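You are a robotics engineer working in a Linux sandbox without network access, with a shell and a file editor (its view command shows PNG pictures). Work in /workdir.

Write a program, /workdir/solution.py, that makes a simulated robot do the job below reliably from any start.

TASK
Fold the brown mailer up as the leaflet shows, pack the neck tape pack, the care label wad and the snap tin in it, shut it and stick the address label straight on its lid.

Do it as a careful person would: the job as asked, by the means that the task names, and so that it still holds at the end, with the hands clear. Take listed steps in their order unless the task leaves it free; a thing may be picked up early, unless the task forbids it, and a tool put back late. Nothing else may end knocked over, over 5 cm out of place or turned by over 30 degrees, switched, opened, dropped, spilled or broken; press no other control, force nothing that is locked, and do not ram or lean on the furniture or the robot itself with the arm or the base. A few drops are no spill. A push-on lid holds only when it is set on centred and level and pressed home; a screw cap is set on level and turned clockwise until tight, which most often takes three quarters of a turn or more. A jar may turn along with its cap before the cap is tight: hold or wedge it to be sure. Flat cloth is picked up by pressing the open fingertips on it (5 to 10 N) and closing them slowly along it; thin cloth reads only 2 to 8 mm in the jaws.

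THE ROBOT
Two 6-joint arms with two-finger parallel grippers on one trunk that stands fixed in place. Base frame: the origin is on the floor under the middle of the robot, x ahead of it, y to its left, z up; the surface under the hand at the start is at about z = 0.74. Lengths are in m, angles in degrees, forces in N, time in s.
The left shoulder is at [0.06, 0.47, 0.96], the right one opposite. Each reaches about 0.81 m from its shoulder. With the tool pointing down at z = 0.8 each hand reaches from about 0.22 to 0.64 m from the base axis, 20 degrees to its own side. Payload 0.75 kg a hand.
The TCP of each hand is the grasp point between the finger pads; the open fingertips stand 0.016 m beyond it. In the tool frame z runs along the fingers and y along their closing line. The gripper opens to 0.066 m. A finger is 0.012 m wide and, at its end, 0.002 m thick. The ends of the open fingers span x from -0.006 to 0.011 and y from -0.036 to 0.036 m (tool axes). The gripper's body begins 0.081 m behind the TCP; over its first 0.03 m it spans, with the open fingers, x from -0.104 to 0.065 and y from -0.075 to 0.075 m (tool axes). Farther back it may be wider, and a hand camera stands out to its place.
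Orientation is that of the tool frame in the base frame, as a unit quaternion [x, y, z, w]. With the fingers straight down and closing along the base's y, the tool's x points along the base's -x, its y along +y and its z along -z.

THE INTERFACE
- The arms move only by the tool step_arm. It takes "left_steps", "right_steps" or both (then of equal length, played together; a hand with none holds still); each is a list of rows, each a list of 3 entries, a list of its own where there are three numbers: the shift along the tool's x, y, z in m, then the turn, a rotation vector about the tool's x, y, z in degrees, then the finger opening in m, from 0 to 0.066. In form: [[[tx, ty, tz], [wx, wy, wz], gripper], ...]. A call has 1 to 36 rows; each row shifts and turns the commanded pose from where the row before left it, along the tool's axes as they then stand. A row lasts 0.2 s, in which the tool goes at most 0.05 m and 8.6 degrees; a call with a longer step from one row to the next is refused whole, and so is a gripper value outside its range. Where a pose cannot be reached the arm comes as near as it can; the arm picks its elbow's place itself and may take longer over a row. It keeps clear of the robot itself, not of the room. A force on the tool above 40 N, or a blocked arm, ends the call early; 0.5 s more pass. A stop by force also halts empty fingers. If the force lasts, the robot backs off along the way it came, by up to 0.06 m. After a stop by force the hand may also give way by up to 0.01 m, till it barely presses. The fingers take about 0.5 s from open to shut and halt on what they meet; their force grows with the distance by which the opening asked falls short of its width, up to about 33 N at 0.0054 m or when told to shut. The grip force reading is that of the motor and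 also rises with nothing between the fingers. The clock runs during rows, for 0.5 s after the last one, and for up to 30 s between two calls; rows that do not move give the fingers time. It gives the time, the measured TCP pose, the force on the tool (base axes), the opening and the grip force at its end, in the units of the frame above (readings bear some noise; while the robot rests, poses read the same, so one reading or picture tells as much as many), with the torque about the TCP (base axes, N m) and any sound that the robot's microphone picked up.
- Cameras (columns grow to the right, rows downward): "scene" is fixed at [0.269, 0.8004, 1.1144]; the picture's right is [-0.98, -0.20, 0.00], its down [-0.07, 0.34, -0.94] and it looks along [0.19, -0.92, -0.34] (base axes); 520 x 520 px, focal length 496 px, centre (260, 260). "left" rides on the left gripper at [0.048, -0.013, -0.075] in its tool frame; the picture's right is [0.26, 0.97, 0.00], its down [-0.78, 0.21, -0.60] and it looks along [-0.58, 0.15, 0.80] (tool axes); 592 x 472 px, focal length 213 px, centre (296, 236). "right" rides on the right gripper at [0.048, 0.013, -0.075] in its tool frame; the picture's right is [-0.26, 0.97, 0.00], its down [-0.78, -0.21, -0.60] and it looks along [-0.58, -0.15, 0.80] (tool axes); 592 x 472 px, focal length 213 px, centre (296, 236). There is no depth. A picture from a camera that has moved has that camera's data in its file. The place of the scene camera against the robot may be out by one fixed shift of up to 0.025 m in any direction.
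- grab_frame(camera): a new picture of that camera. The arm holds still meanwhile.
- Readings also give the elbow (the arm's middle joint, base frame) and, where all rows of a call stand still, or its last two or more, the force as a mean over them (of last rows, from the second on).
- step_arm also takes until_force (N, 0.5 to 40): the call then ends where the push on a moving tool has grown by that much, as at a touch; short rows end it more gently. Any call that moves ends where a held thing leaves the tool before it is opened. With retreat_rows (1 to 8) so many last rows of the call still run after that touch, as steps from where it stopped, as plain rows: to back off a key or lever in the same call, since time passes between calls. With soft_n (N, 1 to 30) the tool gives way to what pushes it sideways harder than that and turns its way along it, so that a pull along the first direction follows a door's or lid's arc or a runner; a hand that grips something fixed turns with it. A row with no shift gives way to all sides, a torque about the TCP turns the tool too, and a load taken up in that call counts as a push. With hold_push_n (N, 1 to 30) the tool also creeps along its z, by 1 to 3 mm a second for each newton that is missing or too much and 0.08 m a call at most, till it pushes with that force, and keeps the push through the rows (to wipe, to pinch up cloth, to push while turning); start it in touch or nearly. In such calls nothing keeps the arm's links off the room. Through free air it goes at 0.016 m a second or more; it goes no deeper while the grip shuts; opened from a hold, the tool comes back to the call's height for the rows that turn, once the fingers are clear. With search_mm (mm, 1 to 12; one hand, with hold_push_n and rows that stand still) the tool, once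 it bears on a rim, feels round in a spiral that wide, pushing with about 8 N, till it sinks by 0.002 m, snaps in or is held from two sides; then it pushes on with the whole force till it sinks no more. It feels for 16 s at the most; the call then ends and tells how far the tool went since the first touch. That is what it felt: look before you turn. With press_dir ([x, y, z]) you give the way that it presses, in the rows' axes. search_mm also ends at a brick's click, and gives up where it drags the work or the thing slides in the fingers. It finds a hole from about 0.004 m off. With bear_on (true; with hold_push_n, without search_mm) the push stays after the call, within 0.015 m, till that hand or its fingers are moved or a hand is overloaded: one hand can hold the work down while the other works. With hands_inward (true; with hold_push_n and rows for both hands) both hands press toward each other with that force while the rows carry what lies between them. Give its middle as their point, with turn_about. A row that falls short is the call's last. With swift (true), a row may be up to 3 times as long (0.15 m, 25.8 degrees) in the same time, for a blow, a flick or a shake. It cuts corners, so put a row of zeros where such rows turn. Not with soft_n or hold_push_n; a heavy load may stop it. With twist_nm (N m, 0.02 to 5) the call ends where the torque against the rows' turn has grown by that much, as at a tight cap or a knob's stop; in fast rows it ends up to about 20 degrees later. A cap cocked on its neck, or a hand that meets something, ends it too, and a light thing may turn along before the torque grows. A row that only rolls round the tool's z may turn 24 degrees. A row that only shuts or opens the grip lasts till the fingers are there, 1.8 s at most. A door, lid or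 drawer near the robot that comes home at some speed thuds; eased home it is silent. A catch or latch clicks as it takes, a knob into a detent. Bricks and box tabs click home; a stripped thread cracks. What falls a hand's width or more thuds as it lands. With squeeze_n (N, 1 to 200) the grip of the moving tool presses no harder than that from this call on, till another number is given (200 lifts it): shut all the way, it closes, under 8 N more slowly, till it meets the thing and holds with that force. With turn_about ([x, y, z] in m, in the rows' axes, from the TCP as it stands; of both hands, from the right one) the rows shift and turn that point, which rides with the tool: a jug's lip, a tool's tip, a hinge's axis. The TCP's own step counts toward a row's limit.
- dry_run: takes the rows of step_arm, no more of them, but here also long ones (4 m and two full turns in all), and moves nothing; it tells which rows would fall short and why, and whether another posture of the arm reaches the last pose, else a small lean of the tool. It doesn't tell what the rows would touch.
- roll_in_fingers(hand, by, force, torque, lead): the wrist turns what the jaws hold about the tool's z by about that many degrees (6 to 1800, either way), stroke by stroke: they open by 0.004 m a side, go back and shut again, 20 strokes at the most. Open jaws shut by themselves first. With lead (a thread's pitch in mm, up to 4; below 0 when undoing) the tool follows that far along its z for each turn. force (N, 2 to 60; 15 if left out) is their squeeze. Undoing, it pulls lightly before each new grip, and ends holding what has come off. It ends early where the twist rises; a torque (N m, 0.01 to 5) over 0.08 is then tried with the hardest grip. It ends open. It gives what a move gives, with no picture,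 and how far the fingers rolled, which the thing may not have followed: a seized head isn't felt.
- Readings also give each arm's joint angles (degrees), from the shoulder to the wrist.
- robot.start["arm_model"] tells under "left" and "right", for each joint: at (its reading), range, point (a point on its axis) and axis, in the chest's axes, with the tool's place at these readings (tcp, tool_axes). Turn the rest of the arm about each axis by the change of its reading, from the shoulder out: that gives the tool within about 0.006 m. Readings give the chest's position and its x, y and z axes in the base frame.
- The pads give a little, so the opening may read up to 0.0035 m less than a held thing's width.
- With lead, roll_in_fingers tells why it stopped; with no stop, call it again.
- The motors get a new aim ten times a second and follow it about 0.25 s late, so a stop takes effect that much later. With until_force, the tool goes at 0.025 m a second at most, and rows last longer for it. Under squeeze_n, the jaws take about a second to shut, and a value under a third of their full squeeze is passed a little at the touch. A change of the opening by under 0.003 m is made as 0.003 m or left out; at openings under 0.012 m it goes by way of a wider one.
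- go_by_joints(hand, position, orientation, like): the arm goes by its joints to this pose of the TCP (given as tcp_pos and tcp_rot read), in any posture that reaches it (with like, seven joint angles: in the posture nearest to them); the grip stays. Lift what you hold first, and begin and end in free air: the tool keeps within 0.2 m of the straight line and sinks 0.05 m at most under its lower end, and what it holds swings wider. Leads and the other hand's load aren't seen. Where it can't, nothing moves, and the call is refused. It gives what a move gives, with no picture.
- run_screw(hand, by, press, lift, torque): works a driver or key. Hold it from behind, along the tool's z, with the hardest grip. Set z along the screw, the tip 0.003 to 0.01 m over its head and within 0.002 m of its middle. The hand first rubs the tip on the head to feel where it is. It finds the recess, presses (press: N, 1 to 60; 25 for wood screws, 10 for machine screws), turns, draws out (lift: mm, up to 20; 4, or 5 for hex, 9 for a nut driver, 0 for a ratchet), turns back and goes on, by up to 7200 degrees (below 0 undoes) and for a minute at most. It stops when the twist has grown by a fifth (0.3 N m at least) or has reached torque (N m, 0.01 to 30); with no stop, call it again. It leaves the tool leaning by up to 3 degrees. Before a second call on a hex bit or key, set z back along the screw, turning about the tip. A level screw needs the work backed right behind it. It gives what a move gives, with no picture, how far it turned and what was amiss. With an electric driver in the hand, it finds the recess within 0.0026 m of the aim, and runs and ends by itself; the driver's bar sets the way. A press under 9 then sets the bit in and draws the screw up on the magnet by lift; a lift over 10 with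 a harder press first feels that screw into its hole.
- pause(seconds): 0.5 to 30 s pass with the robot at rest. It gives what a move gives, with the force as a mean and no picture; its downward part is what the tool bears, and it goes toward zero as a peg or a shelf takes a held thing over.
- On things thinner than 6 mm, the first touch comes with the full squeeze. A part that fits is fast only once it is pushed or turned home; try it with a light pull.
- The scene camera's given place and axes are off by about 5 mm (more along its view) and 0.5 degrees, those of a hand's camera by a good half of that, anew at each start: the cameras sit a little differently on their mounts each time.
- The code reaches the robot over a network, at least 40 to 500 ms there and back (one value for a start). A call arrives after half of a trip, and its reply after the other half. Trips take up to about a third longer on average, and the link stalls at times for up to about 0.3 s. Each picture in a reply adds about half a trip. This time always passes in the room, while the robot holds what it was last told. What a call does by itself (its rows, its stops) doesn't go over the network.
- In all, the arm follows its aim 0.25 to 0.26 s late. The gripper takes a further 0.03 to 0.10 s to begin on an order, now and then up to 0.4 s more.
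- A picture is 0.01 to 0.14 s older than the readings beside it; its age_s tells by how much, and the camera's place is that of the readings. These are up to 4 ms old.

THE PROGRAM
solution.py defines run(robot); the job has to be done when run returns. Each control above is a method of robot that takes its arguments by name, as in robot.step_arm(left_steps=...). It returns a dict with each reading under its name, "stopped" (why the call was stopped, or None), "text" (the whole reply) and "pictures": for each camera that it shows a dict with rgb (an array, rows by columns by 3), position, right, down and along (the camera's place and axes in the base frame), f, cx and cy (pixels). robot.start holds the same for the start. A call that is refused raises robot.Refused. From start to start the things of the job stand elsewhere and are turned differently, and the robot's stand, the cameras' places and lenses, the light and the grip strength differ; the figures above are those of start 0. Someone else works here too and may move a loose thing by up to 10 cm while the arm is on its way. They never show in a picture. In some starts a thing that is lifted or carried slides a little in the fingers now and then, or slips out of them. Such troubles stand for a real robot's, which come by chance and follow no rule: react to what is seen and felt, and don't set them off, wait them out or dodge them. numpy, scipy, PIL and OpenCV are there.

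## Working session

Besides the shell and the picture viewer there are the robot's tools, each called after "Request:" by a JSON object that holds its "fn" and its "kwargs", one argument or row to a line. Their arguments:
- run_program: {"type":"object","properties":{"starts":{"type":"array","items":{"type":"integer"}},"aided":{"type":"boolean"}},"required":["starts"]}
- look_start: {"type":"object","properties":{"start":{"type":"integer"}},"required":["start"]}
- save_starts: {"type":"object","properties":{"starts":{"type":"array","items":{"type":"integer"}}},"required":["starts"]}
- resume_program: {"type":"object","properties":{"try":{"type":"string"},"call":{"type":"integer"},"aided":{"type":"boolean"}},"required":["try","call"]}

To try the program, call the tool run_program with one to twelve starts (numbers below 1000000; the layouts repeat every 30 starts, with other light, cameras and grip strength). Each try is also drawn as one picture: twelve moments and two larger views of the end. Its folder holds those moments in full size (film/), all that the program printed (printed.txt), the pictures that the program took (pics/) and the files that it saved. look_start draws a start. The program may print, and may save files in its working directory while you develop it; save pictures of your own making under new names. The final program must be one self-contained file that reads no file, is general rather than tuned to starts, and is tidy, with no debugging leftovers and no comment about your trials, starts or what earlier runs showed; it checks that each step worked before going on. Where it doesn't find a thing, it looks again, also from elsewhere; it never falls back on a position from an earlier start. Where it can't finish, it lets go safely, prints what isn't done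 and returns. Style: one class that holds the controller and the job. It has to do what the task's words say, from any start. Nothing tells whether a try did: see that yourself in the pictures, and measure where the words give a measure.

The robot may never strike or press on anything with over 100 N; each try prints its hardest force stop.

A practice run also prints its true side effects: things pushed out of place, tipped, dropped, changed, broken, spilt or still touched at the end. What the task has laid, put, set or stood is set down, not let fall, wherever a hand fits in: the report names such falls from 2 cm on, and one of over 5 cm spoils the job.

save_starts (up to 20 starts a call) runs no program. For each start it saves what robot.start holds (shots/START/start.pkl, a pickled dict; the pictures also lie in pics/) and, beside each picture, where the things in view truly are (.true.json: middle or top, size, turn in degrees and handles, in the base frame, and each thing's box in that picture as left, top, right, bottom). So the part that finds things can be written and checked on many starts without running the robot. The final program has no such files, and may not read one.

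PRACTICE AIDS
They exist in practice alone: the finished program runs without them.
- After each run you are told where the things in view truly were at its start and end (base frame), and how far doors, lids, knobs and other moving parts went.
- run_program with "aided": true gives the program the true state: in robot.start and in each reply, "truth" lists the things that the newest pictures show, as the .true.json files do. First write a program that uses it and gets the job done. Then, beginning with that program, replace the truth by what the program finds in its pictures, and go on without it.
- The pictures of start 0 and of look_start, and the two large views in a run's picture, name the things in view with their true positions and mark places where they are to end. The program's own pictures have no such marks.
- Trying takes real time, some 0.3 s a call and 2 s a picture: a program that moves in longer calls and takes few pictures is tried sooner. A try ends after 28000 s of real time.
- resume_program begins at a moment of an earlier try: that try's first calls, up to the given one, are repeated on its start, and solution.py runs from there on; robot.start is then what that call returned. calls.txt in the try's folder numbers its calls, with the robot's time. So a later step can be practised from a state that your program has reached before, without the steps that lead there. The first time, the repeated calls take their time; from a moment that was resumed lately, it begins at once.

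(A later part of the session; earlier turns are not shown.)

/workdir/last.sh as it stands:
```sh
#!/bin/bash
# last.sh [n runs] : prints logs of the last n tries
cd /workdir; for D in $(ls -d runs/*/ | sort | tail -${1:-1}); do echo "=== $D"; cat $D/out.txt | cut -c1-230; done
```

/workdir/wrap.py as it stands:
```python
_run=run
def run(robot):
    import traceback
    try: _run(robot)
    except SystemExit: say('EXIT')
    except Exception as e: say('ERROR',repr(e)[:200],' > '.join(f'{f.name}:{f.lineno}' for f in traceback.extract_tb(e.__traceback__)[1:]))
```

```bash
cd /workdir && ./last.sh | grep -v '^      fit' | sed 's/ r\[.*//; s/lw=.*|//; s/box \[.*\] . t/t/' | tail -42
```

```text
    STAGE 'roll_left_wall') [327.2  97.9   4.9] ('left ease', 5)
    pinch back ear 2.0
[312] seated t0 F=91 B=90  l[-11.1  91.6 104.1] F[ 4 -6 -3]
[319] see t0 F=91 B=90  l[  1.9 217.6  49.4] F[-5  3  4]
[327] see t0 F=91 B=90  l[ -3.5 189.8  78. ] F[ 5 -3 -4]
[329] see t0 F=91 B=90  l[ -1.  212.7  50.8] F[ 2 -1  5]
[338] see t0 F=91 B=90  l[ -1.3 189.1  77.3] F[ 5 -4 -4]
[340] see t0 F=91 B=90  l[ -0.1 213.8  50.3] F[ 1 -1  4]
[349] see t0 F=91 B=90  l[ -0.4 184.9  77.4] F[ 6 -4 -4]
    pinch side flap 2.9
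[354] raised t1 F=89 B=89 lt=2 li=7  l[ -4.1 100.6 110.1] F[-5  8 -5]
[359] start_roll0 t0 F=89 B=89 lt=1 li=8  l[ -2.  221.8 134.1] F[1 0 2]
[361] start_roll1 t0 F=89 B=89 lt=11 li=20  l[ -2.9 216.4  70.7] F[0 4 6]
[363] start_roll2 t0 F=89 B=89 lt=18 li=48  l[ -3.8 194.4  69.5] F[-4  4  5]
[365] start_roll0 t0 F=89 B=89 lt=18 li=64  l[ -3.7 162.8  75.7] F[-4  4  3]
[367] start_roll1 t0 F=89 B=89 lt=18 li=67  l[ -2.6 128.5  81.1] F[-3  4  4]
[369] start_roll2 t0 F=89 B=89 lt=18 li=78  l[-2.9 97.9 68.4] F[-3  5  4]
[371] start_roll3 t0 F=89 B=89 lt=18 li=84  l[-4.  85.3 58.6] F[-4  4  3]
[373] start_roll4 t0 F=89 B=89 lt=14 li=83  l[-3.9 74.9 52.3] F[-4  5  5]
[375] start_roll5 t0 F=89 B=89 lt=16 li=94  l[-3.2 75.3 44.6] F[-5  8  6]
[377] start_roll6 t0 F=89 B=89 lt=16 li=107  l[-1.6 76.6 38.6] F[-4  7  6]
[379] started t0 F=89 B=89 lt=16 li=107  l[-1.6 76.6 38.6] F[-4  7  6]
[384] lock_side0 t0 F=89 B=90 lt=15 li=123  l[-2.8 73.1 27.6] F[-4  5  3]
[386] lock_side1 t0 F=89 B=90 lt=15 li=134  l[-4.3 76.2 21.5] F[-2  6  3]
[388] lock_side0 t0 F=89 B=90 lt=16 li=138  l[-4.1 82.3 20.5] F[-4  6  3]
[390] lock_side1 t0 F=89 B=90 lt=32 li=132  l[-3.9 87.  20.6] F[-4  5  3]
[392] lock_side2 t0 F=89 B=90 lt=48 li=125  l[-4.8 90.8 21. ] F[ 4 -6 -3]
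[393] lifted t0 F=89 B=90 lt=49 li=125  l[-4.8 90.8 21. ] F[ 4 -6 -3]
[398] pushed t1 F=89 B=90 lt=60 li=119  l[-5.5 91.1  9.4] F[-1  1 -6]
[400] lock_side0 t3 F=89 B=90 lt=43 li=114  l[-5.5 85.8 20.8] F[-4  7  2]
[402] lock_side1 t4 F=89 B=90 lt=44 li=122  l[-5.9 90.5 22. ] F[-4  6  2]
[404] lock_side2 t4 F=89 B=90 lt=48 li=124  l[-5.4 94.6 21. ] F[ 5 -7 -4]
[405] lifted t4 F=89 B=90 lt=49 li=124  l[-5.4 94.6 21. ] F[ 5 -7 -4]
  STOP 406 step_arm stopped in row 5 (left hand): the held thing left the tool; the commanded pose is now the measured one
[411] pushed t2 F=89 B=90 lt=60 li=119  l[-3.2 84.6 15.8] F[ 1  0 -4]
[413] lock_side0 t4 F=89 B=90 lt=42 li=115  l[-3.4 79.6 29.5] F[-4  7  2]
[415] lock_side1 t4 F=89 B=90 lt=46 li=123  l[-3.6 85.1 29.2] F[-4  7  2]
[417] lock_side2 t3 F=89 B=90 lt=52 li=123 ri=1  l[-2.4 89.  28.6] F[ 5 -6 -3]
[418] lifted t3 F=89 B=90 lt=52 li=123 ri=1  l[-2.4 89.  28.6] F[ 5 -6 -3]
  STOP 419 step_arm stopped in row 12 (left hand): the held thing left the tool; the commanded pose is now the measured one
[424] pushed t1 F=89 B=89 lt=60 li=119 ri=1  l[-1.9 83.6 19.9] F[-1  2 -4]
ERROR Setback('the tabs of the left wall did not click home') run:1667 > go:1653 > <lambda>:1646 > perform:1551 > roll_left_wall:1334 > finish_roll:1348 > lock_side:1301 > check:991
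```

```bash
cd /workdir && ls && wc -l src/*.py && cat seq.py && cat go.sh && cat mk.sh
```

```text
calt.py
dbg
dense.py
design.py
dev.py
e29.py
e32.py
e33.py
e34.py
e35.py
e36.py
e37.py
e38.py
e39.py
e40.py
e41.py
e42.py
e43.py
e44.py
e45.py
e46.py
e47.py
e48.py
e49.py
e50.py
e_go.py
ed.py
go.sh
last.sh
lay.py
mk.sh
mock.py
mont.py
moves.pkl
off.py
old
p1.py
p2.py
p3.py
p4.py
p5.py
p6.py
p7.py
p8.py
p9.py
pic.sh
pics
plan.py
plan_extra.py
runs
seq.py
sh.py
shots
sk.py
solution.py
src
srch.py
start0
t1.py
t2.py
t3.py
t4.py
t5.py
truth.py
views.pkl
wrap.py
  189 src/a_head.py
  249 src/b1_arm.py
  144 src/b2_room.py
  329 src/c_see.py
   43 src/d_job.py
  397 src/e_fold.py
  101 src/f_lid.py
   38 src/g_pack.py
   49 src/h_label.py
   17 src/i_job.py
 1556 total
STEPS=[('walls',lambda j:j.perform(methodcaller('raise_walls'))),('lears',lambda j:[j.perform(methodcaller('fold_ear','left',w)) for w in ('back','front')]),('ears',lambda j:[j.perform(methodcaller('fold_ear','right',w)) for w in ('back','front')]),
 ('left',lambda j:j.perform(methodcaller('roll_left_wall'))),('right',lambda j:j.roll_right_wall()),('lwing',lambda j:j.perform(methodcaller('fold_lid_flaps','left'))),('wings',lambda j:j.perform(methodcaller('fold_lid_flaps','right')))]
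def go(robot,state=None,last=None):
    j=Dev(robot,state); names=[n for n,_ in STEPS]
    if state is None:
        j.survey(); j.dump(j.overview('left')+j.overview('right'),'over'); j.truth_obstacles(); j.observe(); j.mark('cal')
    at=_os.path.basename(state or 'cal.pkl')[:-4]
    for n,f in STEPS[names.index(at)+1 if at in names else 0:]:
        f(j); j.mark(n)
        if n==last: break
    return j
#!/bin/bash
# go.sh [TRY mark [last]] : builds solution.py that goes on from that mark
cd /workdir; cp seq.py e_go.py
if [ -n "$1" ]; then S="'$(ls -d /workdir/runs/$1*)/$2.pkl'"; grep "MARK $2 " runs/$1*/out.txt; else S=None; fi
L=None; [ -n "$3" ] && L="'$3'"
echo "def run(robot): go(robot,$S,$L)" >> e_go.py; ./mk.sh e_go.py
#!/bin/bash
cd /workdir; cat $(LC_ALL=C ls src/*.py) dev.py $1 wrap.py > solution.py; python3 -c "import ast;ast.parse(open('solution.py').read())"
```

```bash
cd /workdir && cat src/a_head.py src/b1_arm.py
```

```text
"""Folds a roll-end mailer, packs it, shuts it and labels it.

Lengths are in metres and angles in degrees. The box frame has its origin under
the middle of the mailer's floor, u toward the lid, v to the left and w up.
"""
import copy
import re
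from collections import namedtuple
from functools import partial
from operator import methodcaller

import cv2
import numpy as np
from scipy.ndimage import distance_transform_edt, map_coordinates
from scipy.spatial import cKDTree
from scipy.spatial.transform import Rotation

HANDS = ("left", "right")
SIDE = {"left": 1, "right": -1}
OTHER = {"left": "right", "right": "left"}
UP = np.array([0.0, 0.0, 1.0])
DOWN = np.diag([-1.0, 1.0, -1.0])
TABLE = 0.74
PLINTH = (0.184, 0.86)  # the robot's plinth: below this height the hands keep ahead of this x
LEAFLET = (0.62, 0.21)  # the leaflet stands beyond this x, within this y of the middle
MAP_CORNER, MAP_CELL, MAP_CELLS = np.array([0.1, -0.7, TABLE]), 0.005, (140, 290, 44)
OPEN = 0.066
ROW_TIME = 0.2
NEAR = 0.02  # a camera sees nothing nearer than this

# The arm: links, joint ranges, stiffness (N m a degree) and where the fingertips end.
UPPER_ARM = np.array([0.06, 0.0, 0.3])
FOREARM = 0.3
HAND = 0.1997
TIP = 0.016
RANGES = np.array([[-172, 172], [-101, 67], [20, 175], [-172, 172], [-102, 123.5], [-172, 172]])
EASY = np.array([[-173, 173], [-102, 68], [22, 176], [-173, 173], [8, 124], [-173, 173]])
STIFFNESS = np.radians([130.0, 190.0, 230.0, 30.0, 60.0, 20.0])

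# Spread of an arm's unknowns: joint zeros, joint give, joint play, camera shift and turn, foot shift and tilt.
ARM_SPREAD = np.array([1.0, 0.6, 0.6, 2.0, 2.0, 2.5] + [0.03, 0.08, 0.3, 0.3] + [0.1, 0.1]
                      + [0.0025] * 3 + [0.25] * 3 + [0.001] * 3 + [0.15] * 2)

CARD = 0.003
Aim = namedtuple("Aim", "p turn gap push", defaults=(None, (0.0, 0.0, 0.0)))
Panel = namedtuple("Panel", "parent hinge out outline")
Item = namedtuple("Item", "size berth tilt")

# Each item's length, width and height, its place across the box (mm), and its tilt as it is set down there.
ITEMS = {"neck tape pack": Item((70, 36, 17), -49, -18), "care label wad": Item((58, 28, 18), 53, 18),
         "snap tin": Item((43, 43, 18), 4, 0)}


def rot(vector):
    """Rotation matrix of a rotation vector in degrees."""
    return cv2.Rodrigues(np.radians(np.asarray(vector, float)))[0]


def rotvec(matrix):
    return Rotation.from_matrix(matrix).as_rotvec(degrees=True)


def rx(angle):
    return rot([angle, 0, 0])


def ry(angle):
    return rot([0, angle, 0])


def rz(angle):
    return rot([0, 0, angle])


def unit(vector):
    vector = np.asarray(vector, float)
    return vector / (np.linalg.norm(vector, axis=-1, keepdims=True) + 1e-12)


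def wrap(angle, period=360.0):
    return (angle + period / 2) % period - period / 2


def facing(heading, lean=0.0, roll=0.0):
    """Tool axes: fingers down and leant toward the heading; without roll the camera is on the lower side."""
    return rz(heading) @ ry(-lean) @ DOWN @ rz(roll)


def pointing(along, camera):
    """Tool axes from the way the fingers point and the side the camera is on."""
    z = unit(along)
    x = unit(camera - z * np.dot(camera, z))
    return np.column_stack([x, np.cross(z, x), z])


def pose(point, turn, gap=0.0, push=(0, 0, 0), finger=0):
    """An aim from millimetres: for the point between the fingertips, or for the tip of one finger (1 or -1)."""
    return Aim((np.array(point) - finger * turn[:, 1] * gap / 2) / 1000, turn, gap / 1000, np.array(push, float))


def moved(aim, turn, shift):
    return Aim(turn @ aim.p + shift, turn @ aim.turn, aim.gap, turn @ aim.push)


def pushing(aim, *force):
    return aim._replace(push=np.array(force, float))


def shifted(aim, shift):
    return aim._replace(p=aim.p + shift)


def drawn_back(aim, distance):
    return aim._replace(p=aim.p - aim.turn[:, 2] * distance, push=np.zeros(3))


def sin(angle):
    return np.sin(np.radians(angle))


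def cos(angle):
    return np.cos(np.radians(angle))


def mailer_panels():
    """The blank as it lies flat: each panel's parent, hinge, way out from the hinge and outline (mm)."""
    def mirrored(half):
        return half + [(u, -v) for u, v in half[::-1]]

    panels = {
        "floor": (None, (0, 0), (1, 0), mirrored([(-56.6, 93.2), (56.6, 93.2)])),
        "front": ("floor", (-56.6, 0), (-1, 0),
                  mirrored([(-109.3, 0.1), (-112.3, 7.3), (-119.6, 10.3), (-119.6, 90), (-56.6, 90)])),
        "back": ("floor", (56.6, 0), (1, 0), mirrored([(56.6, 90), (119.6, 90)])),
        "lid": ("back", (119.6, 0), (1, 0), mirrored([(119.6, 82.3), (229, 82.3)])),
        "tuck": ("lid", (229, 0), (1, 0), mirrored([(229, 77.6), (268.7, 77.6), (281.4, 72.3), (286.7, 59.6)])),
    }
    ear = [(59.7, 90), (59.7, 139.7), (62.7, 142.7), (101.8, 142.7), (116.8, 115.9), (116.8, 90)]
    inner = [(53.9, 163.2), (51, 224.7), (39, 224.7), (38, 227.5), (20, 227.5), (19, 224.7)]
    wing = [(122, 81.6), (126.5, 98.3), (136, 111.6), (149, 122.8), (166, 136.3), (204.2, 136.3), (223.1, 83),
            (223.1, 81.6)]
    sided = {
        "front ear": ("front", 90, [(-u, v) for u, v in ear]),
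        "back ear": ("back", 90, ear),
        "outer": ("floor", 93.2, [(-58.1, 93.2), (-58.1, 156.3), (58.1, 156.3), (58.1, 93.2)]),
        "top": ("outer", 156.3, [(-53.9, 156.3), (-53.9, 163.2), (53.9, 163.2), (53.9, 156.3)]),
        "inner": ("top", 163.2, inner + [(-u, v) for u, v in inner[::-1]]),
        "wing": ("lid", 81.6, wing),
    }
    for hand, side in SIDE.items():
        for name, (parent, hinge, outline) in sided.items():
            parent = f"{hand} {parent}" if parent in sided else parent
            panels[f"{hand} {name}"] = (parent, (0, side * hinge), (0, side), [(u, side * v) for u, v in outline])
    return {name: Panel(parent, np.array([*hinge, 500 * CARD]) / 1000, np.array([*out, 0.0]), np.array(outline) / 1000)
            for name, (parent, hinge, out, outline) in panels.items()}


def block(xs, ys, behind, step=15):
    """Points all over a block of the gripper (mm; tool axes, from the fingertips)."""
    spans = [np.linspace(a, b, max(2, round((b - a) / step) + 1)) for a, b in (xs, ys, behind)]
    return np.stack(np.meshgrid(*spans), -1).reshape(-1, 3) * (0.001, 0.001, -0.001)


def finger_edges():
    """Points along the four edges of the finger on the +y side (tool axes, from its tip)."""
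    behind = np.r_[0:56:4, 60:90:8]
    width = np.interp(behind, (0, 14, 40, 55, 70), (7, 8.5, 21, 28, 24))
    faces = (behind / 16, np.interp(behind, (0, 40, 55), (2.5, 21, 25)))
    return np.vstack([np.c_[2 + side * width, face, -behind] for side in (-1, 1) for face in faces]) / 1000


FINGER = finger_edges()
GRIPPER_BODY = np.vstack([block((-30, 30), (-75, 75), (97, 112)), block((-35, 30), (-30, 30), (125, 230), 30),
                          block((-110, -50), (-25, 25), (112, 150), 20), block((45, 65), (-25, 25), (83, 105), 20)])
PANELS = mailer_panels()
SLOTS = [np.array([(17.5, 84.6), (41.5, 84.6), (41.5, 89.3), (17.5, 89.3)]) * (su, sv) / 1000
         for su in (1, -1) for sv in (1, -1)]
# Where each hand looks at the blank from: u, v and w (mm), heading, lean and roll.
SIGHTINGS = ((100, 50, 200, 30, 0, 0), (90, -20, 110, 50, 25, 0), (40, 40, 70, 60, 12, -70), (20, 100, 100, 60, -5, -20),
             (0, 60, 80, 60, 10, 45), (80, 130, 60, 50, 15, -80), (-30, 100, 130, 70, 20, 20))
WALLS = {"front": (70, 110), "back": (60, 110), "lid": (-60, 0)}
LID_PINCH = pose((170, 66, 1.5), pointing((-sin(33), -cos(33), 0), np.array([1.0, 0, 0])))
FRONT_PINCH = pose((-100, 40, 1.5), pointing((cos(12), -sin(12), 0), np.array([0, 1.0, 0])))


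class Setback(Exception):
    """A step did not work and could not be mended."""


class MailerJob:
    def __init__(self, robot):
        self.robot = robot
        self.reading = robot.start
        self.shoulder = {h: np.array(robot.start["arm_model"][h]["point"][1]) + robot.start["chest position"]
                         for h in HANDS}
        self.errors = {h: np.zeros(len(ARM_SPREAD)) for h in HANDS}
        self.mount, self.command, self.aim, self.planned = {}, {}, {}, {}
        self.slack = {h: np.zeros(6) for h in HANDS}
        self.trim = {h: np.zeros((2, 6)) for h in HANDS}
        for h in HANDS:
            p, turn = self.read_pose(h)
            picture = robot.start["pictures"][h]
            self.mount[h] = (turn.T @ (picture["position"] - p), turn.T @ self.given_axes(picture))
            self.take_over(h, OPEN)
        self.box = np.zeros(3)
        self.angles = dict.fromkeys(PANELS, 0.0)
        self.clicks = 0
        self.rehearsal = None
        self.prepare_model()
        self.map_room([])

    # ---------------------------------------------------------------- kinematics

    def chain(self, hand, q):
        """Joint axes, points on them, and the TCP's place and axes for these joint angles."""
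        s, shoulder = -SIDE[hand], self.shoulder[hand]
        waist = rz(s * q[0])
        upper = waist @ ry(q[1])
        fore = upper @ ry(q[2])
        elbow = shoulder + upper @ UPPER_ARM
        wrist = elbow + fore[:, 2] * FOREARM
        pitch = fore @ rz(s * q[3]) @ ry(q[4])
        turn = pitch @ rz(s * q[5])
        axes = np.array([s * UP, upper[:, 1], upper[:, 1], s * fore[:, 2], pitch[:, 1], s * turn[:, 2]])
        return axes, np.array([shoulder, shoulder, elbow, wrist, wrist, wrist]), wrist + turn[:, 2] * HAND, turn

    def solve(self, hand, p, turn, near=None):
        """Joint angles that put the TCP at one pose or many; out of reach the elbow comes out straight."""
        x, y, z = np.moveaxis(p - turn[..., 2] * HAND - self.shoulder[hand], -1, 0)
        upper, offset = np.linalg.norm(UPPER_ARM), np.arctan2(UPPER_ARM[0], UPPER_ARM[2])
        bend = np.arccos(np.clip((x * x + y * y + z * z - upper ** 2 - FOREARM ** 2) / (2 * upper * FOREARM), -1, 1))
        lean = np.arctan2(np.hypot(x, y), z) - np.arctan2(FOREARM * np.sin(bend), upper + FOREARM * np.cos(bend))
        waist = np.arctan2(y, x)
        m = Rotation.from_euler("ZY", np.stack([waist, lean + bend], -1)).inv().as_matrix() @ turn
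        wrist = [np.arctan2(m[..., 1, 2], m[..., 0, 2]), np.arccos(np.clip(m[..., 2, 2], -1, 1)),
                 np.arctan2(m[..., 2, 1], -m[..., 2, 0])]
        s = -SIDE[hand]
        q = np.degrees(np.stack([waist, lean - offset, bend + offset, *wrist], -1)) * (s, 1, 1, s, 1, s)
        if near is None:
            return q
        return min(q, wrap(q * (1, 1, 1, 1, -1, 1) + (0, 0, 0, 180, 0, 180)), key=lambda q: abs(wrap(q - near)).sum())

    def ease(self, hand, tips, turns):
        """How many degrees the arm keeps from its joint stops, a straight elbow and a straight wrist at these poses."""
        q = self.solve(hand, tips - TIP * turns[..., 2], turns)
        q -= self.joint_errors(hand, np.median(q.reshape(-1, 6), 0), self.errors[hand])
        return np.minimum(q - EASY[:, 0], EASY[:, 1] - q).min(-1)

    def load(self, hand, q):
        """The torque that the arm's own weight puts on each joint."""
        axes, points, _, turn = self.chain(hand, q)
        masses = ((1, 0.8, 0.25 * points[1] + 0.75 * points[2]), (2, 0.75, (points[2] + points[3]) / 2),
                  (4, 0.75, points[3] + 0.085 * turn[:, 2]))
        torque = np.zeros(6)
        for last, mass, middle in masses:
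            arm = middle - points
            torque[:last + 1] += (9.8 * mass * (arm[:, 0] * axes[:, 1] - arm[:, 1] * axes[:, 0]))[:last + 1]
        return torque

    def joint_errors(self, hand, q, errors):
        torque = self.load(hand, q)
        shift = errors[:6].copy()
        shift[1:5] += errors[6:10] * torque[1:5]
        shift[3:5] += errors[10:12] * np.tanh(torque[3:5] / 0.05)
        return shift

    def true_pose(self, hand, q, errors=None):
        """Where the TCP truly is at these joint readings."""
        errors = self.errors[hand] if errors is None else errors
        p, turn = self.chain(hand, q + self.joint_errors(hand, q, errors))[2:]
        tilt = rot([*errors[21:23], 0])
        return self.shoulder[hand] + errors[18:21] + tilt @ (p - self.shoulder[hand]), tilt @ turn

    def joints_for(self, hand, tip, turn, near=None):
        """The joint readings at which the fingertips truly stand there, or None. Just out of reach the tool leans."""
        errors = self.errors[hand]
        back = rot([*errors[21:23], 0]).T
        tip, turn = back @ (tip - self.shoulder[hand] - errors[18:21]), back @ turn
        for lean in range(15):
            leant = rot(lean * unit(np.cross(turn[:, 2], tip))) @ turn
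            q = self.solve(hand, self.shoulder[hand] + tip - TIP * leant[:, 2], leant, near)
            q = q - self.joint_errors(hand, q, errors)
            if np.all((q > RANGES[:, 0]) & (q < RANGES[:, 1])):
                return q
        return None

    def read_pose(self, hand):
        turn = Rotation.from_quat(self.reading[f"{hand}_tcp_rot"]).as_matrix()
        return np.array(self.reading[f"{hand}_tcp_pos"]), turn

    def joints(self, hand):
        coarse = np.delete(self.reading[f"{hand}_joint angles"], 2)
        fine = self.solve(hand, *self.read_pose(hand), coarse)
        return coarse if abs(fine - coarse).max() > 1 else (fine + coarse) / 2

    def tip(self, hand):
        """The true place of the fingertips and the tool's axes."""
        if self.rehearsal is not None:
            return self.aim[hand][:2]
        p, turn = self.true_pose(hand, self.joints(hand))
        return p + TIP * turn[:, 2], turn

    # ---------------------------------------------------------------- motion

    def send(self, rows, **options):
        if self.rehearsal is None:
            self.reading = self.robot.step_arm(**{f"{hand}_steps": steps for hand, steps in rows.items()}, **options)
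            self.clicks += self.reading["text"].count("click")

    def take_over(self, hand, gap):
        """Carries on from the measured pose, which is what the robot commands after a stop."""
        self.command[hand] = self.read_pose(hand)
        self.aim[hand] = Aim(*self.tip(hand), gap)
        self.planned[hand] = self.joints(hand)

    def jump(self, hand, tip, turn):
        """Goes by the joints to a pose in free air, which also pins down the commanded pose."""
        q = self.joints_for(hand, tip, turn)
        p, axes = self.chain(hand, q)[2:]
        self.reading = self.robot.go_by_joints(hand=hand, position=p.tolist(), like=np.insert(q, 2, 0).tolist(),
                                               orientation=Rotation.from_matrix(axes).as_quat().tolist())
        self.take_over(hand, self.aim[hand].gap)
        if not self.reading["stopped"]:
            self.command[hand] = (p, axes)

    def lead(self, hand, q, slack):
        """How far the command has to lead each joint against its friction and sag."""
        torque = self.load(hand, q)
        friction = np.array([0.19, 0.5 + 0.08 * abs(torque[1]), 0.45, 0.18, 0.27, 0.17])
        sag = np.array([0, 0.2, 0.17, 0, 0.1, 0]) + np.array([0, 0.17, 0, 0.8, 0.55, 0]) * torque
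        share = (slack + 1) / 2
        return slack * friction - sag + (1 - share) * self.trim[hand][0] + share * self.trim[hand][1]

    def give(self, hand, q, aim):
        """How far the command has to lie beyond each joint for the fingertips to push as the aim asks."""
        axes, points = self.chain(hand, q)[:2]
        return np.cross(axes, aim.p - points) @ np.asarray(aim.push) / STIFFNESS

    def rows_to(self, hand, aims, gently=False):
        """Rows of step_arm that take the hand through these aims, one row each. Gently, the lead changes sides slowly."""
        poses, q, slack, most = [], self.planned[hand], self.slack[hand], 0.25 if gently else 2
        wanted = q + self.give(hand, q, self.aim[hand])
        for aim in aims:
            before, q = q, self.joints_for(hand, aim.p, aim.turn, q)
            if q is None or abs(q - before).max() > 75:
                raise Setback(f"the {hand} hand cannot reach {np.round(aim.p, 3)}")
            before, wanted = wanted, q + self.give(hand, q, aim)
            slack = np.clip(slack + np.clip((wanted - before) / 0.08, -most, most), -1, 1)
            poses.append((*self.chain(hand, wanted + self.lead(hand, q, slack))[2:], aim.gap))
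        rows, (p, turn) = [], self.command[hand]
        for goal, axes, gap in poses:
            shift, spin = turn.T @ (goal - p), rotvec(turn.T @ axes)
            scale = max(1.0, np.linalg.norm(shift) / 0.049, np.linalg.norm(spin) / 8.5)
            rows.append([(shift / scale).tolist(), (spin / scale).tolist(), float(gap)])
            p, turn = p + turn @ shift / scale, turn @ rot(spin / scale)
        return rows, (p, turn), q, slack

    def move(self, paths, speed=0.12, spin=35.0, wait=0, free=True, carrying=False, gently=False, **options):
        """Takes the hands through their aims together, in straight lines. Returns False after a stop.

        Springy card between the fingers can look like a lost load, so that only counts when carrying."""
        paths = {h: [path] if isinstance(path, Aim) else list(path) for h, path in paths.items()}
        steps, last = {h: [] for h in paths}, {h: self.aim[h] for h in paths}
        for i in range(max(map(len, paths.values()))):
            goals = {h: path[min(i, len(path) - 1)] for h, path in paths.items()}
            turns = {h: rotvec(last[h].turn.T @ goals[h].turn) for h in paths}
            count = max(max(np.linalg.norm(goals[h].p - last[h].p) / speed, np.linalg.norm(turns[h]) / spin,
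                            np.linalg.norm(np.subtract(goals[h].push, last[h].push)) / (5 if gently else 25)) for h in paths)
            count = max(1, int(np.ceil(count / ROW_TIME - 1e-6)))
            for h, goal in goals.items():
                a, gap = last[h], last[h].gap if goal.gap is None else goal.gap
                steps[h] += [Aim(a.p + (goal.p - a.p) * t, a.turn @ rot(turns[h] * t), gap,
                                 np.add(a.push, np.subtract(goal.push, a.push) * t))
                             for t in np.arange(1, count + 1) / count]
                last[h] = steps[h][-1]
        if self.rehearsal is not None:
            self.rehearsal += [(h, aim) for h in paths for aim in steps[h][::-3]]
            self.aim.update(last)
            return True
        for h in paths:
            steps[h] += [last[h]] * wait
            self.rows_to(h, steps[h])
        first = 0
        while first < max(map(len, steps.values())):
            plans = {h: self.rows_to(h, steps[h][first:first + 36], gently) for h in paths}
            self.send({h: plan[0] for h, plan in plans.items()}, **options)
            for h, (rows, self.command[h], self.planned[h], self.slack[h]) in plans.items():
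                self.aim[h] = steps[h][first + len(rows) - 1]
            if not self.reading["stopped"]:
                first += 36
                continue
            self.after_stop(paths)
            row = re.search(r"row (\d+).*left the tool", self.reading["stopped"])
            if carrying or not row:
                return False
            first = min(first + int(row[1]), max(map(len, steps.values())) - 1)
        if free:
            for h in paths:
                self.learn_friction(h, 0.4)
        return True

    def after_stop(self, hands):
        for h in hands:
            self.take_over(h, self.aim[h].gap)

    def learn_friction(self, hand, gain):
        miss = self.planned[hand] - self.joints(hand)
        for row, way in enumerate((-1, 1)):
            driven = self.slack[hand] * way > 0.99
            self.trim[hand][row] = np.clip(self.trim[hand][row] + gain * miss * driven, -1.0, 1.0)

    def settle(self, *hands, within=0.0012, tries=3):
        """Nudges the joints until the fingertips stand at their aims."""
        for _ in range(tries):
            off = [h for h in hands if np.linalg.norm(self.tip(h)[0] - self.aim[h].p) > within]
            if not off:
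                return
            for h in off:
                self.learn_friction(h, 0.5)
                self.planned[h] = self.joints(h)
            self.move({h: self.aim[h] for h in off}, wait=1)

    def relax(self, hand):
        """Takes the lead against friction out of the command, so that the joints do not creep."""
        if self.rehearsal is None:
            self.slack[hand] = np.zeros(6)
            rows, self.command[hand] = self.rows_to(hand, [self.aim[hand]])[:2]
            self.send({hand: rows})

    def grip(self, hand, gap, wait=2, **options):
        """Works the fingers alone and returns the opening that they reach (both in millimetres)."""
        gap = gap / 1000
        self.aim[hand] = self.aim[hand]._replace(gap=gap)
        self.send({hand: [[[0, 0, 0], [0, 0, 0], gap]] * wait}, **options)
        if self.reading["stopped"] and self.rehearsal is None:
            self.after_stop([hand])
        return 1000 * self.reading[f"{hand}_finger_gap"]
```

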